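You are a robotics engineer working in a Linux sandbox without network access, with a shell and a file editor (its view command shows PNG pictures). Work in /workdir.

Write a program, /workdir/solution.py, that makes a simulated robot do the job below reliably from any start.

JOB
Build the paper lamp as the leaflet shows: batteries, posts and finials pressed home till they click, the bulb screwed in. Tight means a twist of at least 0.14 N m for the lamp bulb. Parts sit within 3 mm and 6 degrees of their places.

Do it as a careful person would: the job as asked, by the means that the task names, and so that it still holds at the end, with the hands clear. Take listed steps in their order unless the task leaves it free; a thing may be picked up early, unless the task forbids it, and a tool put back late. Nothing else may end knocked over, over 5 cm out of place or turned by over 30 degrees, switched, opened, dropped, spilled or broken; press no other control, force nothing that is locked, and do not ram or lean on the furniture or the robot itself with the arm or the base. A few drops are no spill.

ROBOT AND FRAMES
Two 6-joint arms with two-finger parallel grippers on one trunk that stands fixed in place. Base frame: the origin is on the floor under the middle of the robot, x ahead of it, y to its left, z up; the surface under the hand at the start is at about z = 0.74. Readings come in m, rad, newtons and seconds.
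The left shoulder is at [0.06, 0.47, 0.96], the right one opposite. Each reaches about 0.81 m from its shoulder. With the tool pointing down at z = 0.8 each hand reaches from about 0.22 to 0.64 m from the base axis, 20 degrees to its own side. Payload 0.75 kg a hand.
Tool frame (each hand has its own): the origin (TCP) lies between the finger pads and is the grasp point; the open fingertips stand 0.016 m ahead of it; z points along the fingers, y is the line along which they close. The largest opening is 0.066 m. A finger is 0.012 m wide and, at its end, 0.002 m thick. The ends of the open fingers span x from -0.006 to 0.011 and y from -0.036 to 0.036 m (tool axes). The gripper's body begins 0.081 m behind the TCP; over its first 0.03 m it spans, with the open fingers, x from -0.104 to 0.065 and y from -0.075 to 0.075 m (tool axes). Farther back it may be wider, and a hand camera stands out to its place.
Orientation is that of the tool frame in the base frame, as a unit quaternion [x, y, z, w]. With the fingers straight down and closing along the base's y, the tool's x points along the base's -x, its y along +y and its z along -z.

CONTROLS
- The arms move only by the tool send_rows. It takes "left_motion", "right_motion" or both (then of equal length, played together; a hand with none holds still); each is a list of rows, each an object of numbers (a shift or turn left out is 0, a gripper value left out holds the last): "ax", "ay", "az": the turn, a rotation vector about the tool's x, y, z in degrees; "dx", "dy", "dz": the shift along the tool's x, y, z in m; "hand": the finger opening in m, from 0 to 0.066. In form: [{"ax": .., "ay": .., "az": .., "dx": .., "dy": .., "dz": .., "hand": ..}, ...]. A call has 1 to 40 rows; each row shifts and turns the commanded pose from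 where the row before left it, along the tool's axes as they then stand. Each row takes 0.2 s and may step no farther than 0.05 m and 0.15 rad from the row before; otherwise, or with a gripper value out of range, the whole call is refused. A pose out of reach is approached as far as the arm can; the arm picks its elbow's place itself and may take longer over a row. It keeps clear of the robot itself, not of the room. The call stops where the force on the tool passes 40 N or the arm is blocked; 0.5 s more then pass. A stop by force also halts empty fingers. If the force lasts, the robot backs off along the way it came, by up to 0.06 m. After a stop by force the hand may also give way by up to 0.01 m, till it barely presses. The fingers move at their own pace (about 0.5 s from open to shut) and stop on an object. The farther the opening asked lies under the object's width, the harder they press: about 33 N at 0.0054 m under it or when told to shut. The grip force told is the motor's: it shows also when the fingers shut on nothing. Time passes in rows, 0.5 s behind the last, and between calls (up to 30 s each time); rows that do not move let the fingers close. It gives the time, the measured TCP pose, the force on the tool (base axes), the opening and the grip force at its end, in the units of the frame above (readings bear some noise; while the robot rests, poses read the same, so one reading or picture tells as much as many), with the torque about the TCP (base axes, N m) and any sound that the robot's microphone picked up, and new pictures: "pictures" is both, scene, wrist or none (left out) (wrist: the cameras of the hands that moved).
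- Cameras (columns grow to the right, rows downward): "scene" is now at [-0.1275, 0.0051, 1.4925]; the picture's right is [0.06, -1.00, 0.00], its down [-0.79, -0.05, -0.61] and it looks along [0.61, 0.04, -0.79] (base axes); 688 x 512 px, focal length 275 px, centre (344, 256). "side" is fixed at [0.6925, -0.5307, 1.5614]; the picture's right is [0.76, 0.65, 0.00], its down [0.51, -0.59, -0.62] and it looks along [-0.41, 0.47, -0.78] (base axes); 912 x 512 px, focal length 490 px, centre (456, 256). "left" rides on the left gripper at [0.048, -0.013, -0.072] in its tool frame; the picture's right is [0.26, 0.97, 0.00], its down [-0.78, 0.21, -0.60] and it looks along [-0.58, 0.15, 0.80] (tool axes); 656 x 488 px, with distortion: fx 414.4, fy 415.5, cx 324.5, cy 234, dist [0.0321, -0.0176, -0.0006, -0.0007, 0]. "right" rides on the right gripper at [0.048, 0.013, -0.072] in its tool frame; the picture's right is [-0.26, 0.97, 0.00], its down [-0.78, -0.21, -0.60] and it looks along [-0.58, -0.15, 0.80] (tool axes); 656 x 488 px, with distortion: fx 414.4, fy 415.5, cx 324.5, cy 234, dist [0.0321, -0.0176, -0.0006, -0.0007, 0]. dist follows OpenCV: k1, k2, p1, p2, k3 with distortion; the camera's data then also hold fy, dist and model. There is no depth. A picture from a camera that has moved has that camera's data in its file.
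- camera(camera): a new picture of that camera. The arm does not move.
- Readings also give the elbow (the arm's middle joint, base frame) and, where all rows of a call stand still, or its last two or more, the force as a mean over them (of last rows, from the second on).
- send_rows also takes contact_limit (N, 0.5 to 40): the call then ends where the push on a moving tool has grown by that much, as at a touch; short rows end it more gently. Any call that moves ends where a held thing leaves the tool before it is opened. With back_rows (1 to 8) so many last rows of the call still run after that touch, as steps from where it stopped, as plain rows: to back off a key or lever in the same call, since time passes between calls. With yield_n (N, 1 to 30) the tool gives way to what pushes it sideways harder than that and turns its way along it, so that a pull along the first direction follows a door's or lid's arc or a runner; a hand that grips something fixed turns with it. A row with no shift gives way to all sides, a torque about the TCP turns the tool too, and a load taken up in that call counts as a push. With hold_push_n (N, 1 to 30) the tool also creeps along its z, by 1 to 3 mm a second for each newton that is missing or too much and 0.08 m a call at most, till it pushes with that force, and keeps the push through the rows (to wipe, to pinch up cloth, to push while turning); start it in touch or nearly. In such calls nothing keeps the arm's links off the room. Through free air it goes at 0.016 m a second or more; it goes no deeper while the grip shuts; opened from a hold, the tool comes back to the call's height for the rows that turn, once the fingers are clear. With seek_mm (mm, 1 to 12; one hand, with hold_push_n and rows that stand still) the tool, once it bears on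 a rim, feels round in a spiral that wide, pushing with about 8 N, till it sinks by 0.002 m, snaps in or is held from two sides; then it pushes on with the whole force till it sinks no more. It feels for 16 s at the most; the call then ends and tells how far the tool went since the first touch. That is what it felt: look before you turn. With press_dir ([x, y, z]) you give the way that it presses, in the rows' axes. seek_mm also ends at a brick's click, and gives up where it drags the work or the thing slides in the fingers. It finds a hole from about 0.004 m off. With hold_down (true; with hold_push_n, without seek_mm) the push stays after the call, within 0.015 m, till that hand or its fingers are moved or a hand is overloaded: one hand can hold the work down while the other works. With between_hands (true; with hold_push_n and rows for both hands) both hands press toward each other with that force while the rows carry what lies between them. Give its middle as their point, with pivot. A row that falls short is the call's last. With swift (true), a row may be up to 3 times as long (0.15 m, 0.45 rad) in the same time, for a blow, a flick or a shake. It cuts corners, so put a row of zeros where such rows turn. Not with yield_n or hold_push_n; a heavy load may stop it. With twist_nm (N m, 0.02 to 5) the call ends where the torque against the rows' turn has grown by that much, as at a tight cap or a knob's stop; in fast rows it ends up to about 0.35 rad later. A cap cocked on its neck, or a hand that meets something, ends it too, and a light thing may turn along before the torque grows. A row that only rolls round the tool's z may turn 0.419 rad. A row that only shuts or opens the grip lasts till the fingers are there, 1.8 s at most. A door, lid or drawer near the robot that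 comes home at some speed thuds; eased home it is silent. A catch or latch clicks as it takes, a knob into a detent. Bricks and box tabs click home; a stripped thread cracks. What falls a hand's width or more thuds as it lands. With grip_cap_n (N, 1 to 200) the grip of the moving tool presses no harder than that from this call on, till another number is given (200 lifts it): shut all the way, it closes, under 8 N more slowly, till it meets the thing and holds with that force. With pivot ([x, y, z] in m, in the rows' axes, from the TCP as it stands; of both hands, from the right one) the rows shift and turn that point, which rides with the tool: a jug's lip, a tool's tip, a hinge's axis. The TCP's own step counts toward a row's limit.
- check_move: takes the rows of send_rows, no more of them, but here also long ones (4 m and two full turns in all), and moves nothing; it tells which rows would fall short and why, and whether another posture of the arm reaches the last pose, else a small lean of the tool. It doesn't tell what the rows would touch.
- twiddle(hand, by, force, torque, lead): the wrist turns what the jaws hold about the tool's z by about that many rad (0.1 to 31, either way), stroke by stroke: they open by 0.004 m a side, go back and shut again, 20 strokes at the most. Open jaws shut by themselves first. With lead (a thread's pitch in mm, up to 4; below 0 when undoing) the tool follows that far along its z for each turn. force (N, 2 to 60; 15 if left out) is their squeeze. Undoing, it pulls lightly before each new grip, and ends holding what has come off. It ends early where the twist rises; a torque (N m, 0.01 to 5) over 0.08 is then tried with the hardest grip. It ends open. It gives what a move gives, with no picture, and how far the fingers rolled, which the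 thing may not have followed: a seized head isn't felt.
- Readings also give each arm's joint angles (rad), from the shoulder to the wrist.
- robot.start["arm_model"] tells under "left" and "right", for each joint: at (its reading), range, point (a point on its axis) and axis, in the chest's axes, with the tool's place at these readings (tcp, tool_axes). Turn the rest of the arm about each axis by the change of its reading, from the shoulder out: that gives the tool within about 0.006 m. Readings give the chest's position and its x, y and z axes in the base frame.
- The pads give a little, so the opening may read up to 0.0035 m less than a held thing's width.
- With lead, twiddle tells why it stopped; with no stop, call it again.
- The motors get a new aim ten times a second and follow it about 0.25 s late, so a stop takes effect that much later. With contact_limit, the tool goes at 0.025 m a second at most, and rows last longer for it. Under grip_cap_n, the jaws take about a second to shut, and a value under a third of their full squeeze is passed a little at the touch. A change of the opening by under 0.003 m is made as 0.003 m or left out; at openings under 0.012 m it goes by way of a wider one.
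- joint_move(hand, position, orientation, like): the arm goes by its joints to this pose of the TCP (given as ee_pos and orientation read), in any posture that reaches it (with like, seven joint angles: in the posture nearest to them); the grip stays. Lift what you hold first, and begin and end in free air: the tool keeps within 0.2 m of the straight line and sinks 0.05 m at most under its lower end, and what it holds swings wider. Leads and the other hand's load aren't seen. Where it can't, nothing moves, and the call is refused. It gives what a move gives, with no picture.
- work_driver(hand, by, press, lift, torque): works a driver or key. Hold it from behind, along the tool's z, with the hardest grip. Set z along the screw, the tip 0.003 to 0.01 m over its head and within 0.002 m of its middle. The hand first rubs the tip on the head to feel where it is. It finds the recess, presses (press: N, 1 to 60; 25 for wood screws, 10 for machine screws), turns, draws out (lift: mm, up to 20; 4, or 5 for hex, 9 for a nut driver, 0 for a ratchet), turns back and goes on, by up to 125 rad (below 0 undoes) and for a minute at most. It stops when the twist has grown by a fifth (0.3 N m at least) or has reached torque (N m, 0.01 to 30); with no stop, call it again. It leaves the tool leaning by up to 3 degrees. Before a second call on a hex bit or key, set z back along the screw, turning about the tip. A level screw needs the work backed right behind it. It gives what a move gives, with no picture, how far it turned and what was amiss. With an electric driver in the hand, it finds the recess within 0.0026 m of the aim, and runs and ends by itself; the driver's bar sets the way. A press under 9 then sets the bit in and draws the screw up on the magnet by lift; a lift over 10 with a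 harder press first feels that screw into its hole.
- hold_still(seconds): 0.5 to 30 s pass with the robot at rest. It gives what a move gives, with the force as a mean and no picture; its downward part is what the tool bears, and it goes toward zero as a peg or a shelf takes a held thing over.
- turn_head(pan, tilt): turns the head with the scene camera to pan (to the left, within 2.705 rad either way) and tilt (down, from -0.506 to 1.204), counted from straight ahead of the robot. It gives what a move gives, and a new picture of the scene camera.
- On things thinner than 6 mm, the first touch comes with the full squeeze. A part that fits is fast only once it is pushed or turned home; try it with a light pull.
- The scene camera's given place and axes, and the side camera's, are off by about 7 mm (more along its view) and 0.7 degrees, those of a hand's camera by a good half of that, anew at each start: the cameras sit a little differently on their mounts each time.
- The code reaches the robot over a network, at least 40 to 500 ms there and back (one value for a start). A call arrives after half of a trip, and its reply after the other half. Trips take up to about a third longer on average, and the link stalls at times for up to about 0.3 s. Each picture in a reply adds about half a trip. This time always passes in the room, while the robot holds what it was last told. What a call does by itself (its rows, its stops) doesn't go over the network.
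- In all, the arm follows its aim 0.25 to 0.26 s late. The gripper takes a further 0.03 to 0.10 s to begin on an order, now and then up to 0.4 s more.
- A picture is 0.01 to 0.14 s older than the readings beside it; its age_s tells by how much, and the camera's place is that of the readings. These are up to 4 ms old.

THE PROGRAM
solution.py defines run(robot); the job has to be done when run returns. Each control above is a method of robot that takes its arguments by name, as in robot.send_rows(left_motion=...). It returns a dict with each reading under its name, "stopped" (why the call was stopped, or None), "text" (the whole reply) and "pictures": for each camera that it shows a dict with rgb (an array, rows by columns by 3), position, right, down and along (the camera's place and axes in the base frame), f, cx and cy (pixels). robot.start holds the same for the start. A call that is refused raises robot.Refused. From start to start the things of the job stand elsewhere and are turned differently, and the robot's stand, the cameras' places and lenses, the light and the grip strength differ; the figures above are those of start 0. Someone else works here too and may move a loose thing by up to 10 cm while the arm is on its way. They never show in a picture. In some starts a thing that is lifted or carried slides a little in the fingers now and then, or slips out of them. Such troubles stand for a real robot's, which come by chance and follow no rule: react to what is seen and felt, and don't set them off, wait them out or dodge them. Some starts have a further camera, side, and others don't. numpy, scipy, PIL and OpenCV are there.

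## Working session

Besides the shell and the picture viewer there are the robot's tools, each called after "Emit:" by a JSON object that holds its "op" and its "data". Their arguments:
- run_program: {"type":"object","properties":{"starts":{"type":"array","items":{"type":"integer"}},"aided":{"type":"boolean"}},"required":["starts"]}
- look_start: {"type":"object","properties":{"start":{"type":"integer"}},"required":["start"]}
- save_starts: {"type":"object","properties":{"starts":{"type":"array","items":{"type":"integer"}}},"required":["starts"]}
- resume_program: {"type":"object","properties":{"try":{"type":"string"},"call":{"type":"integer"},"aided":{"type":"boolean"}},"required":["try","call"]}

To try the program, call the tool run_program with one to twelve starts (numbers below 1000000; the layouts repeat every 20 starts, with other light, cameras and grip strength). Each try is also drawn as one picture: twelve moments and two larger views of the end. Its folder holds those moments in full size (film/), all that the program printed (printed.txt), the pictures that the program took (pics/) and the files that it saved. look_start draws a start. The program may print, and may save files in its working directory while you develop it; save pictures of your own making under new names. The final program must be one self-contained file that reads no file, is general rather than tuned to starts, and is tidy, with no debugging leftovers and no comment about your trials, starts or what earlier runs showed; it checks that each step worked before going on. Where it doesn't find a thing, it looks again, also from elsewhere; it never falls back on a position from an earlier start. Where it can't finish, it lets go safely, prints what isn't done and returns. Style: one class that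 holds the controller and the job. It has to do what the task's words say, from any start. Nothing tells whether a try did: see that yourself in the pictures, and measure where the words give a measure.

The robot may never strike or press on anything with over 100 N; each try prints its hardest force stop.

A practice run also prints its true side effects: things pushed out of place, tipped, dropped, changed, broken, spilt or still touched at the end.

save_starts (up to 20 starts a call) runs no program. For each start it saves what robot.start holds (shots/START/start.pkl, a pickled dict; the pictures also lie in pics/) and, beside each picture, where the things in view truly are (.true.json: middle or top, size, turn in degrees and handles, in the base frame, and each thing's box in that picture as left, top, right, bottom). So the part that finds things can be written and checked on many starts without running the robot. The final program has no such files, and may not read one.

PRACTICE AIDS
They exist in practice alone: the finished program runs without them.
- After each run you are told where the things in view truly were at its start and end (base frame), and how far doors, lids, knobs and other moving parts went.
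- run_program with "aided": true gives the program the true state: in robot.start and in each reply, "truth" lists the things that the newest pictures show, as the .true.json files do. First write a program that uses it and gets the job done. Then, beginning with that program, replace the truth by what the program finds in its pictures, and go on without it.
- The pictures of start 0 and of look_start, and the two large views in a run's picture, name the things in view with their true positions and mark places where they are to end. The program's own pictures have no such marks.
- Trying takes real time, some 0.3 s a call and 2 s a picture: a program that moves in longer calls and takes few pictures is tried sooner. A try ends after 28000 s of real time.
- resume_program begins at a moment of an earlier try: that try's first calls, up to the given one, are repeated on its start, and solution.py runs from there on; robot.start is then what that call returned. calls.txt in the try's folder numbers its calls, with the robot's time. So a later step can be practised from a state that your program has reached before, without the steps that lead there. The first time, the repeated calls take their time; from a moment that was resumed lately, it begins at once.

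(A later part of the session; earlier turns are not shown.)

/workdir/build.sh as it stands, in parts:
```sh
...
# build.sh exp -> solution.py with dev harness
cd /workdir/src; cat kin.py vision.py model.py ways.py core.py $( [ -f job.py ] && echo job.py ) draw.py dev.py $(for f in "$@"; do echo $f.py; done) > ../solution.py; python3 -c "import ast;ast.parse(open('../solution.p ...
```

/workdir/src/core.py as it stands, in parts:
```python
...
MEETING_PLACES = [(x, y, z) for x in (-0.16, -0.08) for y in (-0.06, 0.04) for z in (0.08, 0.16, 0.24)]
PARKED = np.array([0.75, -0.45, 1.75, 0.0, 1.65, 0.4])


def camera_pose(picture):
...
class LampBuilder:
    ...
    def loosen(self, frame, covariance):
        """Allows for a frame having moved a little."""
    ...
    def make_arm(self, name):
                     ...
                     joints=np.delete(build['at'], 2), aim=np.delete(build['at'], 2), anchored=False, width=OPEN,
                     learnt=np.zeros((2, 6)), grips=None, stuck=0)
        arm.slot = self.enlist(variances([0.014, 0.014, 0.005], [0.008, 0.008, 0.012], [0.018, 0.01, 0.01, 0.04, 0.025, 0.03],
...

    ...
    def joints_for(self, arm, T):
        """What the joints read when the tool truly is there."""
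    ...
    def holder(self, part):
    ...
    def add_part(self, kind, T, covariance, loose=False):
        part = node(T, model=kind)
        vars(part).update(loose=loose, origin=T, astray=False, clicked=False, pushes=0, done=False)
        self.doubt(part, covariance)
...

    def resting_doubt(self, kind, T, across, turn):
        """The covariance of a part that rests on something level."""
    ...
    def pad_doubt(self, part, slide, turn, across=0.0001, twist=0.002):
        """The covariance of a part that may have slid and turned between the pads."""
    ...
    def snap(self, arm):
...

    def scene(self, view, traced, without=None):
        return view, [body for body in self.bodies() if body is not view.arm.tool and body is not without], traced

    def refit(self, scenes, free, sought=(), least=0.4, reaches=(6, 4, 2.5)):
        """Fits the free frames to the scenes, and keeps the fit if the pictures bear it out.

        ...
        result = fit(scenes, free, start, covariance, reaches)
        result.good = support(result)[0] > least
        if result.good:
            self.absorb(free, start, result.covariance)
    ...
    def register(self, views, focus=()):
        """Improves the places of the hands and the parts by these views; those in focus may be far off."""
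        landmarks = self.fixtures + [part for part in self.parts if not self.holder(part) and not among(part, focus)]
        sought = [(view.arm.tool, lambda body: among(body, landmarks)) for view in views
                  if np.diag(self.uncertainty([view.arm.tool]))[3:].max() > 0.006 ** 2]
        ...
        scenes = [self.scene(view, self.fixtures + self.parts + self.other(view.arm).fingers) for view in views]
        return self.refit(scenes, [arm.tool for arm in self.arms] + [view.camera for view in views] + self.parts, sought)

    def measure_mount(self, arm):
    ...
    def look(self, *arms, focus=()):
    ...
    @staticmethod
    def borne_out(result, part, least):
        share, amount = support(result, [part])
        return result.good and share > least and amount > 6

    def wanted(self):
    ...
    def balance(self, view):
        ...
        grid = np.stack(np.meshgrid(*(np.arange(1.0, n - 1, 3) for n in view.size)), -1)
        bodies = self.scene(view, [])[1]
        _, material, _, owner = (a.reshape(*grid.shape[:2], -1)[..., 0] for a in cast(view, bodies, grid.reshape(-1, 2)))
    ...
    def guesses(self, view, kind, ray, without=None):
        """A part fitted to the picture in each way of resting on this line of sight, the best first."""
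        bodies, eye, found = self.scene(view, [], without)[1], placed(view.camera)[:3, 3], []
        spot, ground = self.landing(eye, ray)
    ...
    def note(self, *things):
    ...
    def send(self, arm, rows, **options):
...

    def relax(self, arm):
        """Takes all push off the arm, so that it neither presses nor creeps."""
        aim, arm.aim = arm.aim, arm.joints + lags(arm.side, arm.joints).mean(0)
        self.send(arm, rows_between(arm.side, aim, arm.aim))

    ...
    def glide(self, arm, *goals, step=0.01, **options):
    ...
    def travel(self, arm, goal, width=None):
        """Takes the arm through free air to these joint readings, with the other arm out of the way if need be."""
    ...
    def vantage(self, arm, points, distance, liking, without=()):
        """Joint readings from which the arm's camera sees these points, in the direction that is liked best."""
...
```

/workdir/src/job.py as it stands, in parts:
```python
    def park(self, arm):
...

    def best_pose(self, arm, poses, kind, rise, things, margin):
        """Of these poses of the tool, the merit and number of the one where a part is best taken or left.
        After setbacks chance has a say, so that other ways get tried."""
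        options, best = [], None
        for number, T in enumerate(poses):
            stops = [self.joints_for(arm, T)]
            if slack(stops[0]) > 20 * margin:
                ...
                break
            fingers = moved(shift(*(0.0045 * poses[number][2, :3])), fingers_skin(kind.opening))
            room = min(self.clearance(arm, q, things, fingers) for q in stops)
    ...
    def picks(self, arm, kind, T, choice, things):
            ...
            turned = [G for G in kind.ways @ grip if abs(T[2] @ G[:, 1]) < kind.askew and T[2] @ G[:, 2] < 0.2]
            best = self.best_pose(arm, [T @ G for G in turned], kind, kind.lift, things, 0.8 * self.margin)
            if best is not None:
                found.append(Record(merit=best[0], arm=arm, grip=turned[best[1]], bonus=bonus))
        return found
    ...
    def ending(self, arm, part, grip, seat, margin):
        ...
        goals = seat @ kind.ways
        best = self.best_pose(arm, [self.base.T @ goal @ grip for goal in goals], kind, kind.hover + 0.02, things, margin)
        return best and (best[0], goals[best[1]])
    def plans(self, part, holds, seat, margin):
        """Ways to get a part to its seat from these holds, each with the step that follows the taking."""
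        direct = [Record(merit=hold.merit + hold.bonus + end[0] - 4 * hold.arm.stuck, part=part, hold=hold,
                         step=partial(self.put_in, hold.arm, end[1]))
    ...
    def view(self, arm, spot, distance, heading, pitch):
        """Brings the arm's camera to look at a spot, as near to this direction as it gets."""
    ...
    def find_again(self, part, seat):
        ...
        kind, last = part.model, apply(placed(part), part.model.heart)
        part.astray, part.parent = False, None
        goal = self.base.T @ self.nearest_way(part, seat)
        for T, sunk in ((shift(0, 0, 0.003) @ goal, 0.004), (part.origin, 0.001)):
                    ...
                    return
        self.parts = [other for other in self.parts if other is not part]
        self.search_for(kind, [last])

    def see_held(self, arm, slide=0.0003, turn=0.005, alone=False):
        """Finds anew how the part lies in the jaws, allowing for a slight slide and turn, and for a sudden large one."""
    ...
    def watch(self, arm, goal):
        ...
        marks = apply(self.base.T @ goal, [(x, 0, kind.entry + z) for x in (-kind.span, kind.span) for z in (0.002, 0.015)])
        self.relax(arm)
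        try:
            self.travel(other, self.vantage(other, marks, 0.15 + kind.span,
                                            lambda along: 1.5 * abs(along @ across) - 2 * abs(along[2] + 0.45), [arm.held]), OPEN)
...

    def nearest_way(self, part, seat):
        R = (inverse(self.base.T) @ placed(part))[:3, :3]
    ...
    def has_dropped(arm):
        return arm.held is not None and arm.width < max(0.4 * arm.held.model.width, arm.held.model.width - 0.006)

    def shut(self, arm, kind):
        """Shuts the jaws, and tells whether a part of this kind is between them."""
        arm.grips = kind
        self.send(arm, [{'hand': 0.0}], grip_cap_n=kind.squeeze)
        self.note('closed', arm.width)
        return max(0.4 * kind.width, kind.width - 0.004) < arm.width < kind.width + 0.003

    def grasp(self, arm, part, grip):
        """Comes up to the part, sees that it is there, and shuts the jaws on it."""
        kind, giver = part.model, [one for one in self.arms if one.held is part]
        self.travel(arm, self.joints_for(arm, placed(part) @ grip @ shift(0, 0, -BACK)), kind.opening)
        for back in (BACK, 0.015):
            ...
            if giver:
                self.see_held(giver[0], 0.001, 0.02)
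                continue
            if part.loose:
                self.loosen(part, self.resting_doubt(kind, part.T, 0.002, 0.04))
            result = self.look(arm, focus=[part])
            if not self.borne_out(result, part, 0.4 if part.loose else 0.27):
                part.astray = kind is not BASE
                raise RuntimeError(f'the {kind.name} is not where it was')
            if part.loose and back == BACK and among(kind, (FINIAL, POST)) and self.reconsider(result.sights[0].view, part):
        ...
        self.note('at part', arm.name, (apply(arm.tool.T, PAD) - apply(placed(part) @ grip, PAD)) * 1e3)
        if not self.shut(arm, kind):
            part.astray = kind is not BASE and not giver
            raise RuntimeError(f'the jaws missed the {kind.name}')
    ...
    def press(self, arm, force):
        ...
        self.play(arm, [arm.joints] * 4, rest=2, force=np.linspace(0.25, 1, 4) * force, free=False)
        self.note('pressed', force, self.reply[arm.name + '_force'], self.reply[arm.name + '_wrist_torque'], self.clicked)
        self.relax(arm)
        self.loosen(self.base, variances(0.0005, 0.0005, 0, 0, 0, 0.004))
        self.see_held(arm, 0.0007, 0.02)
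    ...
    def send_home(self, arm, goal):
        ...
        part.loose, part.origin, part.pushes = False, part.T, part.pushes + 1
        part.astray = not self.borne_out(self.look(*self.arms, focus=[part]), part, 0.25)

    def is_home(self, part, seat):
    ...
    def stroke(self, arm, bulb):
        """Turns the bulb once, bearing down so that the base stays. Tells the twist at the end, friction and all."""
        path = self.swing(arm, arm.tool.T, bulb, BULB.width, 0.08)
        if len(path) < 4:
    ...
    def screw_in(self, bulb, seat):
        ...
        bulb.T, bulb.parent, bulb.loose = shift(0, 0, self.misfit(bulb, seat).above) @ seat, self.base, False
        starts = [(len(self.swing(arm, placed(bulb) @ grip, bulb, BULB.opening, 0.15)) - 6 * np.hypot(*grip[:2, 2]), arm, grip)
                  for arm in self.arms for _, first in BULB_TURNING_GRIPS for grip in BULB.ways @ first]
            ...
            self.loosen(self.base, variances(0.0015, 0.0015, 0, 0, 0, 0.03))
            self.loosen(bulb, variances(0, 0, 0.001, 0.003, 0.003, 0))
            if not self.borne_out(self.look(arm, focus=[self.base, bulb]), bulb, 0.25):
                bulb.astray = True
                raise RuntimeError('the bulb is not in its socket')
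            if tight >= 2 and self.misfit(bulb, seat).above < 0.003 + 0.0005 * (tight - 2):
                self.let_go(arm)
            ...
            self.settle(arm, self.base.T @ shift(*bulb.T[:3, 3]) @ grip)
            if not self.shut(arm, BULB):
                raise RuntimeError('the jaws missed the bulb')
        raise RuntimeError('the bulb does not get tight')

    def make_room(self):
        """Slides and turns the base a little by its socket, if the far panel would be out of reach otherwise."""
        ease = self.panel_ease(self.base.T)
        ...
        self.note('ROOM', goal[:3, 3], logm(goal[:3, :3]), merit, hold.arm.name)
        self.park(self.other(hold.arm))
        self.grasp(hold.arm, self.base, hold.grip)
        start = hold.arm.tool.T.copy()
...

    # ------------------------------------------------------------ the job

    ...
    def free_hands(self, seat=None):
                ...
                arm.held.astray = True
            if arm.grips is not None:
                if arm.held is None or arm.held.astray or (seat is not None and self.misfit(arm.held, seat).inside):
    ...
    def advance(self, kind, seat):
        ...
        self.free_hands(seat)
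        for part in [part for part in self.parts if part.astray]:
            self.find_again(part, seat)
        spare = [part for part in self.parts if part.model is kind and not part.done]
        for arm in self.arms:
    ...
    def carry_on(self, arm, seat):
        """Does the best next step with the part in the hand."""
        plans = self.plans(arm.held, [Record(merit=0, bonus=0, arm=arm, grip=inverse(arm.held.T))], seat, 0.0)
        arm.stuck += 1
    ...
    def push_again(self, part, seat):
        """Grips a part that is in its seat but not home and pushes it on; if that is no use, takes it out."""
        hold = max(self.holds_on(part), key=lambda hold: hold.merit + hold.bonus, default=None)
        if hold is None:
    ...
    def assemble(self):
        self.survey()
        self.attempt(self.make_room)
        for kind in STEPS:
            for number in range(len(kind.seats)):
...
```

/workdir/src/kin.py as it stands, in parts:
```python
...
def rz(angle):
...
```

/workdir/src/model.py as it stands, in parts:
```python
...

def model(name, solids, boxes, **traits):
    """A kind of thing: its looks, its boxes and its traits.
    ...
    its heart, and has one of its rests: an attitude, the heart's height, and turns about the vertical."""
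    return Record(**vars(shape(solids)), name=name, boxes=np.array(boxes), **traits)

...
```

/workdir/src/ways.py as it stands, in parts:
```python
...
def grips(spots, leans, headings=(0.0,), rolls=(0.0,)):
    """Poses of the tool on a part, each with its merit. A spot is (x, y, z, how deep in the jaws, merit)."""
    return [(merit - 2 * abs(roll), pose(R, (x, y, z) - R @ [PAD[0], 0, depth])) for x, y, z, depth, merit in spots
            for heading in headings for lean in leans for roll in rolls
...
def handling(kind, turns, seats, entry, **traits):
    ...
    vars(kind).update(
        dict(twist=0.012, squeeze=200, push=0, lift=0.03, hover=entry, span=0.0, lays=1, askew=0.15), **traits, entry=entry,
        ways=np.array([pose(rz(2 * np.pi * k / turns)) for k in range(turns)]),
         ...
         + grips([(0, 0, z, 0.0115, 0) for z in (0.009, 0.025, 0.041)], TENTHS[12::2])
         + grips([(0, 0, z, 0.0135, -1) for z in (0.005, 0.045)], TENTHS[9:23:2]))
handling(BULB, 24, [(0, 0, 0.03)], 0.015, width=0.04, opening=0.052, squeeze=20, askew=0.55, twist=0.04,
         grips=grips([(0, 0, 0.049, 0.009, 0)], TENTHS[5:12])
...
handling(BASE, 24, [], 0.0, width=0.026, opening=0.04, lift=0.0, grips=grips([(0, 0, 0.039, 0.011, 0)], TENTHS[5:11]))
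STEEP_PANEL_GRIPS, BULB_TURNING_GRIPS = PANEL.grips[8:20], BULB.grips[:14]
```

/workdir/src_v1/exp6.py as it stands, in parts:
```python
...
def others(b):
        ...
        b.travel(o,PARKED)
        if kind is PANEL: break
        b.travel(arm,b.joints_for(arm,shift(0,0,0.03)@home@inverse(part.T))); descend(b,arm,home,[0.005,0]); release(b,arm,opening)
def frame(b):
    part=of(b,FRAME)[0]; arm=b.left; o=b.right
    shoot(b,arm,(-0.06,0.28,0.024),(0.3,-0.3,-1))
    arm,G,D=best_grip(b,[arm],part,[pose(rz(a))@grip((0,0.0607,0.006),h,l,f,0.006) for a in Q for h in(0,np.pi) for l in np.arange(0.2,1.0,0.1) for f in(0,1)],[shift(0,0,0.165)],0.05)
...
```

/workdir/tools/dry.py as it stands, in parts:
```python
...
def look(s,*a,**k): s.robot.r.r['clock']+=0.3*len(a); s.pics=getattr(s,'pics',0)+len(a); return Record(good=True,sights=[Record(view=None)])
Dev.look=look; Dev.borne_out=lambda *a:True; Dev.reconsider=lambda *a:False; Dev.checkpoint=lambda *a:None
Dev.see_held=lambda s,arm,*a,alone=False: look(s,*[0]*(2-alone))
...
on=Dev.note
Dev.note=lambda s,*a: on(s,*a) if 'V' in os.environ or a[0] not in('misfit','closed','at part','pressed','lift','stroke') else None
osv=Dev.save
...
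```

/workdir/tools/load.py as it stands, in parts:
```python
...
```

```bash
cd /workdir; cp -r src src_v2; python3 - <<'E'
import re
def sub(f,a,b,n=1):
    s=open('src/'+f).read(); assert s.count(a)>=1,(f,a); assert n==0 or s.count(a)==n,(f,a,s.count(a)); open('src/'+f,'w').write(s.replace(a,b))
# ---- core
sub('core.py',"astray=False, clicked=False","astray=False, missed=0, clicked=False")
sub('core.py',"""    def scene(self, view, traced, without=None):""","""    def scene(self, view, traced=(), without=None):""")
sub('core.py',"self.scene(view, [])[1]","self.scene(view)[1]")
sub('core.py',"self.scene(view, [], without)[1]","self.scene(view, without=without)[1]")
sub('core.py',"""        result.good = support(result)[0] > least
""","""        steady = self.fixtures + [part for part in self.parts if not part.loose]
        result.good = max(support(result)[0], support(result, steady)[0]) > least
""")
sub('core.py','''        """Improves the places of the hands and the parts by these views; those in focus may be far off."""''',
'''        """Improves the places of the hands and the parts by these views; those in focus may be far off.

        A loose part that fails to show twice running has been moved."""''')
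sub('core.py',"""        return self.refit(scenes, [arm.tool for arm in self.arms] + [view.camera for view in views] + self.parts, sought)
""","""        result = self.refit(scenes, [arm.tool for arm in self.arms] + [view.camera for view in views] + self.parts, sought)
        for part in self.parts:
            share, amount = support(result, [part])
            if result.good and amount > 12 and part.loose and not self.holder(part):
                part.missed = part.missed + 1 if share < 0.12 else 0
                part.astray = part.astray or part.missed > 1
        return result

    def pin_down(self, arms, part, rivals, nearly):
        \"\"\"Fits a part to new pictures, and tries rival poses while that is poorly borne out.

        A rival is the share that makes it needless, the pose and its doubt. One that wins is known nearly.\"\"\"
        views = [self.snap(arm) for arm in arms]
        result = self.register(views, [part])
        scenes = [self.scene(view, [body for body in self.parts if rides_on(body, part)]) for view in views]
        for enough, T, doubt in rivals:
            share, amount = support(result, [part])
            if share > enough:
                break
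            kept, part.T = part.T, T
            search([edges(*scene) for scene in scenes], [part], doubt, self.rng)
            better, more = support(fit(scenes, [part], [T], doubt), [part])
            self.note('rival', share, amount, better, more, (offset(kept, part.T) * 1e3).round(1))
            if better > max(share + 0.1, 0.45) and more > 0.6 * amount:
                self.note('JUMP')
                self.doubt(part, nearly)
                result = self.register(views, [part])
            else:
                part.T = kept
        return result
""")
sub('core.py',"""    def borne_out(result, part, least):
        share, amount = support(result, [part])
        return result.good and share > least and amount > 6
""","""    def borne_out(result, part, least, if_hidden=False):
        share, amount = support(result, [part])
        return result.good and (share > least if amount > 6 else if_hidden)
""")
sub('core.py',"""    def relax(self, arm):
        \"\"\"Takes all push off the arm, so that it neither presses nor creeps.\"\"\"
        aim, arm.aim = arm.aim, arm.joints + lags(arm.side, arm.joints).mean(0)
""","""    def relax(self, arm, force=0.0):
        \"\"\"Takes all push off the arm but this downward force, so that it doesn't creep.\"\"\"
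        aim, load = arm.aim, -force * jacobian(arm.side, arm.joints)[2] / STIFFNESS
        arm.aim = arm.joints + lags(arm.side, arm.joints).mean(0) + load
""")
# ---- ways
sub('ways.py',"""dict(twist=0.012, squeeze=200, push=0, lift=0.03, hover=entry, span=0.0, lays=1, askew=0.15), **traits, entry=entry,""",
"""dict(twist=0.012, squeeze=200, push=0, lift=0.03, hover=entry, span=0.0, lays=1, askew=0.15), **traits, entry=entry,""")
sub('model.py',"""    return Record(**vars(shape(solids)), name=name, boxes=np.array(boxes), **traits)""","""    return Record(**vars(shape(solids)), name=name, boxes=np.array(boxes), play=play, **traits)""")
sub('model.py',"def model(name, solids, boxes, **traits):","def model(name, solids, boxes, play=(0.001, 0.001, 0.001, 0.01, 0.01, 0.01), **traits):")
sub('ways.py',"""         + grips([(0, 0, z, 0.0135, -1) for z in (0.005, 0.045)], TENTHS[9:23:2]))""","""         + grips([(0, 0, z, 0.0135, -1) for z in (0.005, 0.045)], TENTHS[9:23:2])
         + grips([(0, 0, 0.025, 0.0115, -1.5)], [np.pi / 2], rolls=[np.pi / 2]))""")
sub('ways.py',"""- 2 * abs(roll), pose""","""- min(2 * abs(roll), 1.2), pose""")
sub('ways.py',"""STEEP_PANEL_GRIPS, BULB_TURNING_GRIPS = PANEL.grips[8:20], BULB.grips[:14]""","""STEEP_PANEL_GRIPS, BULB_TURNING_GRIPS = PANEL.grips[8:20], BULB.grips[:14]
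BATTERY_BY_ITS_ENDS = Record(width=0.05, opening=0.062, squeeze=20)


def jaws_for(kind, grip):
    \"\"\"What tells the width of the part, the opening for it and the squeeze in this grip.\"\"\"
    return BATTERY_BY_ITS_ENDS if kind is BATTERY and abs(grip[2, 1]) > 0.9 else kind""")
# ---- job
sub('job.py',"def best_pose(self, arm, poses, kind, rise, things, margin):","def best_pose(self, arm, poses, jaws, rise, things, margin):")
sub('job.py',"""        options, best = [], None
        for number, T""","""        options, best = [], None
        skin = np.vstack([fingers_skin(jaws.opening), fingers_skin(jaws.width)])
        for number, T""")
sub('job.py',"""poses[number][2, :3])), fingers_skin(kind.opening))""","""poses[number][2, :3])), skin)""")
sub('job.py',"""            best = self.best_pose(arm, [T @ G for G in turned], kind, kind.lift, things, 0.8 * self.margin)
            if best is not None:
                found.append(Record(merit=best[0], arm=arm, grip=turned[best[1]], bonus=bonus))""","""            best = self.best_pose(arm, [T @ G for G in turned], jaws_for(kind, grip), kind.lift, things, 0.8 * self.margin)
            if best is not None:
                found.append(Record(merit=best[0] + bonus, arm=arm, grip=turned[best[1]]))""")
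sub('job.py',"""        best = self.best_pose(arm, [self.base.T @ goal @ grip for goal in goals], kind, kind.hover + 0.02, things, margin)""","""        best = self.best_pose(arm, [self.base.T @ goal @ grip for goal in goals], jaws_for(kind, grip), kind.hover + 0.02, things, margin)""")
sub('job.py',"hold.merit + hold.bonus + end[0]","hold.merit + end[0]")
sub('job.py',"Record(merit=0, bonus=0, arm=arm","Record(merit=0, arm=arm")
sub('job.py',"key=lambda hold: hold.merit + hold.bonus, default=None","key=lambda hold: hold.merit, default=None")
s=open('src/job.py').read()
a=s.index("    def see_held("); b=s.index("    def nearest_way(")
s=s[:a]+'''    def find_base(self, *poses):
        """Finds the base anew: at one of these poses, or else anywhere near."""
        doubt, nearly = variances(0.008, 0.008, 1e-4, 1e-4, 1e-4, 0.08), variances(0.002, 0.002, 2e-4, 0.001, 0.001, 0.02)
        for _ in range(3):
            chance = [self.base.T @ nudge(self.rng.normal(0, (0.05, 0.05, 0, 0, 0, 0.15))) for _ in range(60)]
            arm = self.visit(self.base.T[:3, 3], 1.1)
            self.loosen(self.base, variances(0.003, 0.003, 0, 0, 0, 0.04))
            result = self.pin_down([arm], self.base, [(0.6, T, doubt) for T in (*poses, *chance)], nearly)
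            self.note('base', self.base.T[:3, 3], logm(self.base.T[:3, :3]))
            if self.borne_out(result, self.base, 0.55):
                self.base.astray = False
                return
        raise RuntimeError('the base is not in sight')

    def see_held(self, arm, slide=0.0003, turn=0.005, alone=False):
        """Finds anew how the part lies in the jaws, allowing for a slight slide and turn, and for a sudden large one."""
        part = arm.held
        if self.has_dropped(arm):
            raise RuntimeError(f'the {part.model.name} slipped out of the jaws')
        self.loosen(part, self.pad_doubt(part, slide, turn))
        rivals = [(0.75, part.T, self.pad_doubt(part, 0.004, 0.08)), (0.45, part.T, self.pad_doubt(part, 0.008, 0.25))]
        return self.pin_down([arm] if alone else self.arms, part, rivals, self.pad_doubt(part, 0.001, 0.02, 0.0004, part.model.twist))

    def watch(self, arm, goal):
        """Brings the other hand's camera to see the held part enter its seat, from beside this hand."""
        kind, other, across = arm.held.model, self.other(arm), arm.tool.T[:3, 1]
        arm.course = [self.over(arm, goal, height) for height in np.arange(0, kind.hover, 0.04)]
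        marks = apply(self.base.T @ goal, [(x, 0, kind.entry + z) for x in (-kind.span, kind.span) for z in (0.002, 0.015)])
        self.relax(arm)
        for distance in (0.15 + kind.span, 0.26 + kind.span):
            with suppress(RuntimeError):
                self.travel(other, self.vantage(other, marks, distance,
                                                lambda along: 1.5 * abs(along @ across) - 2 * abs(along[2] + 0.45), [arm.held]), OPEN)
                break
        else:
            self.note('no observer')
            self.park(other)
        share, amount = support(self.see_held(arm, 0.002, 0.04), [self.base])
        self.note('base share', share, amount)
        if amount > 60 and share < 0.25:
            self.base.astray = True
            raise RuntimeError('the base is not where it was')

'''+s[b:]
open('src/job.py','w').write(s)
sub('job.py',"""        part.astray, part.parent = False, None
""","""        part.astray, part.missed, part.parent = False, 0, None
""")
sub('job.py',"""        self.parts = [other for other in self.parts if other is not part]
""","""        if kind is PANEL:
            part.astray = True
            raise RuntimeError('a panel is not in sight')
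        self.parts = [other for other in self.parts if other is not part]
""")
sub('job.py',"""        return arm.held is not None and arm.width < max(0.4 * arm.held.model.width, arm.held.model.width - 0.006)

    def shut(self, arm, kind):
        \"\"\"Shuts the jaws, and tells whether a part of this kind is between them.\"\"\"
        arm.grips = kind
        self.send(arm, [{'hand': 0.0}], grip_cap_n=kind.squeeze)
        self.note('closed', arm.width)
        return max(0.4 * kind.width, kind.width - 0.004) < arm.width < kind.width + 0.003
""","""        return arm.held is not None and arm.width < max(0.4 * arm.jaws.width, arm.jaws.width - 0.006)

    def shut(self, arm, jaws):
        \"\"\"Shuts the jaws, and tells whether a thing of the expected width is between them.\"\"\"
        arm.jaws = jaws
        self.send(arm, [{'hand': 0.0}], grip_cap_n=jaws.squeeze)
        self.note('closed', arm.width)
        return max(0.4 * jaws.width, jaws.width - 0.004) < arm.width < jaws.width + 0.003
""")
sub('job.py',"""        kind, giver = part.model, [one for one in self.arms if one.held is part]
        self.travel(arm, self.joints_for(arm, placed(part) @ grip @ shift(0, 0, -BACK)), kind.opening)""","""        kind, jaws, giver = part.model, jaws_for(part.model, grip), self.holder(part)
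        self.travel(arm, self.joints_for(arm, placed(part) @ grip @ shift(0, 0, -BACK)), jaws.opening)""")
sub('job.py',"self.see_held(giver[0], 0.001, 0.02)","self.see_held(giver, 0.001, 0.02)")
sub('job.py',"""            if part.loose:
                self.loosen(part, self.resting_doubt(kind, part.T, 0.002, 0.04))
            result = self.look(arm, focus=[part])
            if not self.borne_out(result, part, 0.4 if part.loose else 0.27):
                part.astray = kind is not BASE
""","""            if part.loose or back == BACK:
                self.loosen(part, self.resting_doubt(kind, part.T, 0.002, 0.04) if part.loose else variances(kind.play))
            result = self.look(arm, focus=[part])
            if not self.borne_out(result, part, (0.4 if part.loose else 0.27) * 0.9 ** self.setbacks, if_hidden=True):
                part.astray = True
""")
sub('job.py',"""        if not self.shut(arm, kind):
            part.astray = kind is not BASE and not giver""","""        if not self.shut(arm, jaws):
            part.astray = not giver""")
sub('job.py',"""        self.relax(arm)
        self.send(arm, [{'hand': min(max(arm.grips.opening, arm.width + 0.008), OPEN)}, {}])
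        part, arm.held, arm.grips, arm.course, arm.stuck""","""        self.relax(arm, REST_FORCE * (arm.held is not None))
        self.send(arm, [{'hand': min(max(arm.jaws.opening, arm.width + 0.008), OPEN)}, {}])
        part, arm.held, arm.jaws, arm.course, arm.stuck""")
sub('job.py',"if arm.grips is not None","if arm.jaws is not None")
sub('core.py',"grips=None","jaws=None")
sub('core.py',"""PARKED = np.array([0.75, -0.45, 1.75, 0.0, 1.65, 0.4])
""","""PARKED = np.array([0.75, -0.45, 1.75, 0.0, 1.65, 0.4])
REST_FORCE, BASE_WEIGHT = 2.5, 6.0
""")
sub('job.py',"""self.clicked)
        self.relax(arm)
""","""self.clicked)
        self.relax(arm, REST_FORCE)
""")
sub('job.py',"""        part.astray = not self.borne_out(self.look(*self.arms, focus=[part]), part, 0.25)
""","""        seated = variances([0.001] * 3, [0.01] * 3)
        part.astray = not self.borne_out(self.pin_down(self.arms, part, [(0.85, self.base.T @ goal, seated)], seated), part, 0.25)
""")
sub('job.py',"self.swing(arm, arm.tool.T, bulb, BULB.width, 0.08)","self.swing(arm, arm.tool.T, bulb, BULB.width, 0.04)")
sub('job.py',"BULB.opening, 0.15))","BULB.opening, 0.18))")
sub('job.py',"""            self.loosen(bulb, variances(0, 0, 0.001, 0.003, 0.003, 0))
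            if not self.borne_out(self.look(arm, focus=[self.base, bulb]), bulb, 0.25):
                bulb.astray = True
                raise RuntimeError('the bulb is not in its socket')
""","""            self.loosen(bulb, variances(0, 0, 0.0015, 0.003, 0.003, 0))
            self.look(arm, focus=[self.base, bulb])
""")
sub('job.py',"""            if not self.shut(arm, BULB):
""","""            if not self.shut(arm, BULB):
                bulb.astray = True
""")
s=open('src/job.py').read()
a=s.index("        self.park(self.other(hold.arm))\n        self.grasp(hold.arm, self.base, hold.grip)"); b=s.index("    # ------------------------------------------------------------ the job")
s=s[:a]+'''        self.move_base(hold.arm, hold.grip, goal)

    def move_base(self, arm, grip, goal):
        """Lifts the base just off the mat by its socket, and sets it down at the goal."""
        self.park(self.other(arm))
        self.grasp(arm, self.base, grip)
        before, start, up = self.base.T, arm.tool.T.copy(), shift(0, 0, 0.003)
        end = goal @ inverse(before) @ start
        self.base.astray = True
        for T, force in ((up @ start, -BASE_WEIGHT), (up @ end, -BASE_WEIGHT), (end, 0)):
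            self.glide(arm, T, step=0.003, rest=2, force=force, free=False)
        self.base.T = pose(goal[:3, :3], (*goal[:2, 3], before[2, 3]))
        self.let_go(arm)
        self.find_base(*(before @ nudge(offset(before, self.base.T) * t) for t in (1, 0.7, 0.35, 0)))

'''+s[b:]
open('src/job.py','w').write(s)
sub('job.py','"""Slides and turns the base a little by its socket, if the far panel would be out of reach otherwise."""','"""Shifts and turns the base a little, if the far panel would be out of reach otherwise."""')
sub('job.py',"""        for part in [part for part in self.parts if part.astray]:
            self.find_again(part, seat)
""","""        for part in self.parts[1:]:
            if not part.done:
                self.loosen(part, 0.1 * variances(part.model.play))
        if self.base.astray:
            self.find_base()
        for part in [part for part in self.parts if part.astray]:
            self.find_again(part, seat)
""")
sub('job.py',"""        self.attempt(self.make_room)
        for kind in STEPS:""","""        self.attempt(self.make_room)
        for kind in STEPS:""")
E
sed -i "s/Dev.borne_out=lambda \*a:True/Dev.borne_out=lambda *a,**k:True/; s/^Dev.see_held=.*/Dev.pin_down=lambda s,arms,*a: look(s,*arms)\nsupport=lambda *a:(1,100)/" tools/dry.py; sed -i "s/not in('misfit',/not in('base share','misfit',/" tools/dry.py; ./build.sh full; python3 tools/dry.py 3 1800
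```

```text
Setback: no panel is within reach.
Setback: no panel is within reach.
The lamp is built.
s_over right -2.763
[257 630] STEP put_in left 0.54
[271 666] DONE panel
[271 666] TAKE panel [-0.16   -0.3305  0.    ] right z [-0.2955  0.     -0.9553] at [ 0.04  -0.     0.127] pass_over -2.141
[278 686] STEP pass_over right -3.285
[288 712] STEP put_in left 0.6896
[303 760] DONE panel
[303 760] TAKE panel [-0.16   -0.2105  0.    ] right z [ 0.7174  0.     -0.6967] at [0.    0.    0.127] put_in 2.927
[311 790] STEP put_in right 1.43
[325 829] DONE panel
[325 829] TAKE panel [-0.16   -0.2705  0.    ] right z [-0.3894  0.     -0.9211] at [ 0.028 -0.     0.127] pass_over -0.8014
[333 851] STEP pass_over right -2.22
[343 875] STEP put_in left 1.38
[357 908] DONE panel
[357 908] TAKE frame [0.    0.22  0.012] left z [-0.     -0.5646 -0.8253] at [-0.0607 -0.0023  0.0027] put_in 4.2
[365 931] STEP put_in left 2.097
[374 959] DONE frame
[374 959] TAKE finial [ 0.07  -0.43   0.005] right z [ 0.8912  0.     -0.4536] at [0.0009 0.     0.011 ] put_in 1.418
[382 982] STEP put_in right 0.7923
[392 1006] DONE finial
[392 1006] TAKE finial [ 0.     -0.289  -0.0005] right z [ 0.2027  0.7566 -0.6216] at [0.0002 0.0008 0.0109] put_in 3.496
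[399 1024] STEP put_in right 1.519
[409 1052] DONE finial
[409 1052] TAKE finial [ 0.03   -0.348  -0.0005] right z [-0.4555 -0.4555 -0.7648] at [-0.0005 -0.0005  0.0107] put_in 3.743
[416 1073] STEP put_in right 1.694
[427 1110] DONE finial
[427 1110] TAKE finial [ 0.083  -0.31   -0.0005] right z [-0.3372 -0.1947 -0.9211] at [-0.0003 -0.0002  0.0106] put_in 3.735
[434 1130] STEP put_in right 1.771
[445 1160] DONE finial
[445 1160] TAKE roof [-0.028 -0.181  0.   ] right z [ 0.1857 -0.6929 -0.6967] at [-0.0001  0.0003  0.0328] put_in 4.183
[452 1183] STEP put_in right 2.085
[460 1205] DONE roof
[462 1212] pics 311
[462 1212] cpu 55.95 real 55.84 MB 95
```

```bash
cd /workdir; grep -n -E 'ROOM|ease|base |panel|STEP' /tmp/dry/start3/dev.txt | sed -n '1,6p;12,30p' | cut -c1-170; cat tools/panelreach.py
```

```text
1:[4 6] ease -0.4
2:[4 6] ROOM [0.    0.012 0.   ] [0.    0.    0.352] 0.2728 left
3:[15 29] base [0.    0.012 0.   ] [0.    0.    0.352]
5:[21 43] STEP put_in left 1.697
8:[41 101] STEP lay_down right -1.67
10:[53 132] STEP put_in right 1.426
26:[229 560] STEP put_in left 1.713
28:[240 585] SETBACK no panel is within reach
29:[240 585] SETBACK no panel is within reach
30:[240 585] TAKE panel [-0.16   -0.1505  0.    ] right z [ 0.4794  0.     -0.8776] at [-0.028  0.     0.127] pass_over -0.9726
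31:[247 606] STEP pass_over right -2.763
32:[257 630] STEP put_in left 0.54
33:[271 666] DONE panel
34:[271 666] TAKE panel [-0.16   -0.3305  0.    ] right z [-0.2955  0.     -0.9553] at [ 0.04  -0.     0.127] pass_over -2.141
35:[278 686] STEP pass_over right -3.285
36:[288 712] STEP put_in left 0.6896
37:[303 760] DONE panel
38:[303 760] TAKE panel [-0.16   -0.2105  0.    ] right z [ 0.7174  0.     -0.6967] at [0.    0.    0.127] put_in 2.927
39:[311 790] STEP put_in right 1.43
40:[325 829] DONE panel
41:[325 829] TAKE panel [-0.16   -0.2705  0.    ] right z [-0.3894  0.     -0.9211] at [ 0.028 -0.     0.127] pass_over -0.8014
42:[333 851] STEP pass_over right -2.22
43:[343 875] STEP put_in left 1.38
44:[357 908] DONE panel
46:[365 931] STEP put_in left 2.097
exec(open('/workdir/tools/base.py').read())
# grips on a panel that are free at the seat
seat=PANEL.seats[0]
things=obstacles([(shift(x,y,0.013),POST.boxes) for x,y in CORNERS*PITCH]+[(s,PANEL.boxes) for s in PANEL.seats[1:]])
ok=[]
for n,(bonus,G) in enumerate(PANEL.grips):
    T=seat@G
    room=min(gap(moved(T,moved(shift(*(0.0045*T[2,:3])),fingers_skin(PANEL.opening))),things),gap(moved(T,GRIPPER_SKIN),things))
    if room>0.0025: ok.append(G); print(n,apply(G,PAD)[0].round(3),np.arccos(-G[2,2]).round(1),G[2,0]>0,round(room,4),end=' | ')
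print()
def ease(B,kind,grips):
    out=[]
    for seat in kind.seats:
        out.append(max(min(slack(q) if q[2]>ELBOW_OFFSET+0.05 else -1 for h in (0,kind.hover+0.02) for q in [backward(s,inverse(shift(0.06,-s*0.47,0.96))@shift(0,0,h)@B@seat@W@G)]) for s in (-1,1) for W in kind.ways for G in grips))
    return np.array(out)
for x in (0.44,0.49,0.51,0.545,0.59):
  for y in (0,0.05):
    print(x,y,*[ease(pose(rz(t),(x,y,0.749)),PANEL,ok).round(2) for t in (0,0.15,0.3,0.45,-0.3)])
```

```bash
cd /workdir; cat > tools/panelreach.py <<'E'
exec(open('/workdir/tools/load.py').read())
seat=PANEL.seats[0]
things=obstacles([(shift(x,y,0.013),POST.boxes) for x,y in CORNERS*PITCH]+[(s,PANEL.boxes) for s in PANEL.seats[1:]])
skin=np.vstack([fingers_skin(PANEL.opening),fingers_skin(PANEL.width)])
ok=[]
tab={}
for n,(bonus,G) in enumerate(PANEL.grips):
    T=seat@G
    room=min(gap(moved(T,moved(shift(*(0.0045*T[2,:3])),skin)),things),gap(moved(T,GRIPPER_SKIN),things))
    room0=min(gap(moved(T,skin),things),gap(moved(T,GRIPPER_SKIN),things))
    tab.setdefault((apply(G,PAD)[0].round(3),n%2),[]).append(f'{room0*1e3:5.1f}/{room*1e3:5.1f}')
    if room>0.0025: ok.append(G)
print('lean         ',*[f'{t:11.1f}' for t in TENTHS[2:14]])
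for k,v in tab.items(): print(f'{k[0]:7.3f} {k[1]}    ',*v)
def ease(B,kind,grips):
    out=[]
    for seat in kind.seats[:1]:
        out.append(max((min(slack(q) if q[2]>ELBOW_OFFSET+0.05 else -1 for h in (0,kind.hover+0.02) for q in [backward(s,inverse(shift(0.06,-s*0.47,0.96))@shift(0,0,h)@B@seat@W@G)]),np.arccos(-G[2,2]),apply(G,PAD)[0]) for s in (-1,1) for W in kind.ways for G in grips))
    return '%5.2f (%.1f %6.3f)'%out[0]
for x in (0.44,0.49,0.51,0.545,0.56,0.59):
  for y in (0,0.05):
    print(x,y,*[ease(pose(rz(t),(x,y,0.749)),PANEL,ok) for t in (0,0.15,0.3,0.45,-0.3)])
E
python3 tools/panelreach.py
```

```text
lean                  0.2         0.3         0.4         0.5         0.6         0.7         0.8         0.9         1.0         1.1         1.2         1.3
  0.000 0      29.8/ 30.6  23.4/ 25.7  17.0/ 20.8  10.8/ 14.8   5.0/  8.8   1.8/  3.9   2.8/  2.8   2.5/  3.9   0.9/  1.6  -2.5/ -0.7  -2.6/ -2.6  -4.2/ -3.5
  0.000 1      26.8/ 29.3  21.7/ 24.0  15.6/ 18.9   9.4/ 13.4   4.0/  7.7   2.3/  3.5   3.7/  3.7   2.0/  2.6  -1.9/  1.5  -4.0/ -2.8  -3.7/ -3.7  -4.5/ -2.9
  0.015 0      27.6/ 28.0  22.0/ 22.0  15.1/ 15.1   9.4/  9.4   4.4/  4.4   0.8/  0.8  -3.4/ -3.4  -2.7/ -2.7  -1.1/ -1.1  -5.4/ -5.4  -5.1/ -5.1  -5.7/ -5.7
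  0.015 1      28.1/ 28.1  27.8/ 27.8  24.9/ 27.5  18.6/ 21.2  13.0/ 15.0   9.2/  9.8   3.8/  7.1   2.0/  2.4  -0.1/  3.0  -3.4/ -2.5  -3.8/ -3.1  -4.1/ -4.1
 -0.015 0      18.2/ 21.6  13.3/ 16.8   8.5/ 12.0   4.3/  7.5   2.0/  3.8   2.5/  2.5   3.0/  3.4   2.1/  2.1   0.2/  2.1  -3.5/  0.1  -3.5/ -3.0  -3.7/ -3.5
 -0.015 1      15.8/ 18.2  10.9/ 14.6   6.3/  9.9   2.8/  5.8   2.5/  3.2   3.3/  3.7   2.2/  2.3   0.5/  2.1  -3.5/  1.0  -3.5/ -3.1  -3.5/ -3.5  -4.0/ -3.5
 -0.028 0       9.6/ 11.7   6.4/  8.5   4.0/  5.4   2.8/  3.1   2.5/  2.5   2.2/  2.9   1.6/  2.8  -0.6/  1.2  -3.4/  1.0  -4.5/ -1.8  -4.5/ -4.5  -4.5/ -4.5
 -0.028 1       6.1/  8.7   3.5/  5.6   2.5/  3.3   2.8/  2.8   1.4/  3.1   0.6/  2.5  -0.1/  0.8  -3.0/ -0.1  -4.5/ -1.6  -4.5/ -4.5  -4.5/ -4.5  -4.5/ -4.5
 -0.040 0       1.1/  1.4   0.8/  0.8  -0.5/  0.6  -1.8/  0.5  -3.2/  0.5  -4.2/ -0.1  -4.4/ -1.5  -4.4/ -3.0  -5.3/ -4.3  -5.3/ -4.0  -5.3/ -5.3  -5.3/ -5.3
 -0.040 1       0.8/  1.1   0.4/  0.5  -0.9/  0.3  -2.4/  0.2  -3.8/  0.2  -5.1/ -0.8  -5.2/ -2.3  -5.3/ -3.9  -5.3/ -4.9  -5.3/ -5.3  -5.3/ -5.3  -5.3/ -5.3
0.44 0  0.32 (1.0  0.015)  0.50 (0.9  0.000)  0.49 (0.7 -0.028)  0.48 (0.6 -0.028)  0.49 (0.7 -0.028)
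0.44 0.05  0.52 (0.9  0.000)  0.59 (0.8 -0.028)  0.57 (0.6 -0.028)  0.54 (0.5 -0.028)  0.41 (0.8 -0.028)
0.49 0 -1.00 (1.0  0.015)  0.06 (1.0  0.015)  0.39 (1.0  0.015)  0.37 (0.8 -0.015)  0.39 (1.0  0.015)
0.49 0.05  0.06 (1.0  0.015)  0.41 (1.0  0.015)  0.53 (0.8 -0.028)  0.45 (0.7 -0.015) -1.00 (1.0  0.015)
0.51 0 -1.00 (1.0  0.015) -1.00 (1.0  0.015)  0.19 (1.0  0.015)  0.37 (0.8 -0.028)  0.19 (1.0  0.015)
0.51 0.05 -1.00 (1.0  0.015)  0.20 (1.0  0.015)  0.45 (1.0  0.015)  0.42 (0.7 -0.028) -1.00 (1.0  0.015)
0.545 0 -1.00 (1.0  0.015) -1.00 (1.0  0.015) -1.00 (1.0  0.015)  0.04 (1.0  0.015) -1.00 (1.0  0.015)
0.545 0.05 -1.00 (1.0  0.015) -1.00 (1.0  0.015)  0.08 (1.0  0.015)  0.39 (1.0  0.015) -1.00 (1.0  0.015)
0.56 0 -1.00 (1.0  0.015) -1.00 (1.0  0.015) -1.00 (1.0  0.015) -1.00 (1.0  0.015) -1.00 (1.0  0.015)
0.56 0.05 -1.00 (1.0  0.015) -1.00 (1.0  0.015) -1.00 (1.0  0.015)  0.25 (1.0  0.015) -1.00 (1.0  0.015)
0.59 0 -1.00 (1.0  0.015) -1.00 (1.0  0.015) -1.00 (1.0  0.015) -1.00 (1.0  0.015) -1.00 (1.0  0.015)
0.59 0.05 -1.00 (1.0  0.015) -1.00 (1.0  0.015) -1.00 (1.0  0.015) -1.00 (1.0  0.015) -1.00 (1.0  0.015)
```

```bash
cd /workdir; cat > tools/panelreach2.py <<'E'
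exec(open('/workdir/tools/load.py').read())
seat=PANEL.seats[0]
things=obstacles([(shift(x,y,0.013),POST.boxes) for x,y in CORNERS*PITCH])
sections = np.array([(-0.075, -0.024, 0.028, 0.003, 0.022), (-0.05, -0.028, 0.032, 0.003, 0.022),(-0.025, -0.016, 0.0175, 0.004, 0.02), (0.016, -0.002, 0.009, 0.0, 0.0025)])
P=[]
for z in np.arange(-0.075,0.0161,0.001):
    x0,x1,y0,y1=(np.interp(z,sections[:,0],c) for c in sections[:,1:].T)
    P+=[(x,y,z,0) for x in np.linspace(x0,x1,25) for y in (y0,y1)]+[(x,y,z,0) for x in (x0,x1) for y in np.linspace(y0,y1,10)]
P=np.array(P)
def dense(w):
    one=P+[0,w/2,0,0]; return np.vstack([one,one*[1,-1,1,1]])
D=np.vstack([dense(0.02),dense(0.0036)])
leans=TENTHS[5:12]
print('lean       ',*[f'{t:11.1f}' for t in leans])
for x in (0.04,0.028,0.015,0,-0.015,-0.028):
  for f in (0,1):
    row=[]
    for l in leans:
        G=grips([(x,0,0.127,0.011,0)],[l])[f][1]; T=seat@G
        r=gap(moved(T,D),things); h=next((h for h in range(0,40) if gap(moved(shift(0,0,h/1e3)@T,D),things)>0.001),99)
        row.append(f'{r*1e3:6.1f}/{h:4d}')
    print(f'{x:7.3f} {f}  ',*row)
E
python3 tools/panelreach2.py; for s in 100 105 107 108 109; do grep -v 'stops so far' runs/015_start$s/dev.txt | grep -m1 -A400 'TAKE panel' | awk '/DONE panel/{exit} {print}' | grep -E 'TAKE|STEP|RETRY|SETBACK|AGAIN|misfit' | uniq | cut -c1-130 | sed "s/^/$s /" | (head -3; echo ...; tail -9); done 2>/dev/null | head -70
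```

```text
lean                0.5         0.6         0.7         0.8         0.9         1.0         1.1
  0.040 0      3.2/   0    3.1/   0    3.0/   0    2.9/   0    3.0/   0    3.1/   0    3.3/   0
  0.040 1      2.3/   0    2.2/   0    2.2/   0    2.2/   0    2.4/   0    2.6/   0    2.8/   0
  0.028 0     15.2/   0   15.1/   0   15.0/   0   12.8/   0    5.7/   0    1.2/   0    0.8/  12
  0.028 1     14.3/   0   14.2/   0   14.2/   0   10.9/   0    4.0/   0    0.9/   5    0.2/  15
  0.015 0     20.4/   0   14.6/   0    9.0/   0    3.4/   0    0.8/   4    0.8/  14   -4.0/  22
  0.015 1     18.4/   0   12.7/   0    7.2/   0    2.1/   0    0.8/   7   -0.4/  16   -5.2/  24
  0.000 0     10.4/   0    4.5/   0    0.9/   1    0.8/   7    0.8/  12    0.8/  16   -5.0/  20
  0.000 1      8.6/   0    3.1/   0    0.9/   3    0.8/   7    0.8/  12   -2.0/  16   -5.0/  20
 -0.015 0      3.9/   0    1.3/   0    1.3/   0    1.2/   0    1.2/   0   -0.5/   2   -4.2/   6
 -0.015 1      2.1/   0    1.4/   0    1.3/   0    1.2/   0   -0.9/   3   -3.8/   6   -4.6/  10
 -0.028 0      1.7/   0    1.6/   0    1.2/   0   -0.5/   3   -2.4/   5   -4.1/   7   -5.3/  10
 -0.028 1      1.5/   0    1.3/   0   -0.4/   3   -2.3/   5   -4.1/   7   -5.4/  27   -5.4/  30
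100 [540 906] TAKE panel [-0.1598 -0.1504 -0.0003] right z [ 0.932   0.     -0.3624] at [0.    0.    0.127] put_in 2.743
100 [546 931] SETBACK the panel is not where it was
100 [549 942] TAKE panel [-0.16   -0.1504 -0.    ] right z [ 0.932   0.     -0.3624] at [0.    0.    0.127] put_in 2.925
...
105 [422 682] TAKE panel [-0.1599 -0.1507 -0.0001] right z [ 0.9636  0.     -0.2675] at [0.    0.    0.127] put_in 2.558
105 [432 708] STEP put_in right 0.8264
105 [441 726] misfit panel [  0.4  -1.  165.9] [-5.  2. -7.]
...
107 [465 690] TAKE panel [-0.16   -0.1507 -0.    ] right z [ 0.8415  0.     -0.5403] at [0.    0.    0.127] put_in 3.55
107 [469 713] SETBACK the panel is not where it was
107 [471 721] TAKE panel [-0.1601 -0.1503 -0.0003] right z [ 0.8415  0.     -0.5403] at [0.    0.    0.127] put_in 3.654
...
108 [505 1028] TAKE panel [-0.16   -0.1508 -0.0007] right z [ 0.932   0.     -0.3624] at [-0.028  0.     0.127] put_in 1.583
108 [510 1054] SETBACK the panel is not where it was
108 [512 1062] TAKE panel [-0.1598 -0.1505 -0.    ] right z [ 0.932   0.     -0.3624] at [-0.028  0.     0.127] put_in 1.714
...
109 [459 840] TAKE panel [-0.1599 -0.1498 -0.0001] right z [ 0.9636  0.     -0.2675] at [0.    0.    0.127] put_in 2.502
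109 [464 865] SETBACK the panel is not where it was
109 [466 873] TAKE panel [-0.16   -0.1498 -0.    ] right z [ 0.9636  0.     -0.2675] at [0.    0.    0.127] put_in 2.662
...
```

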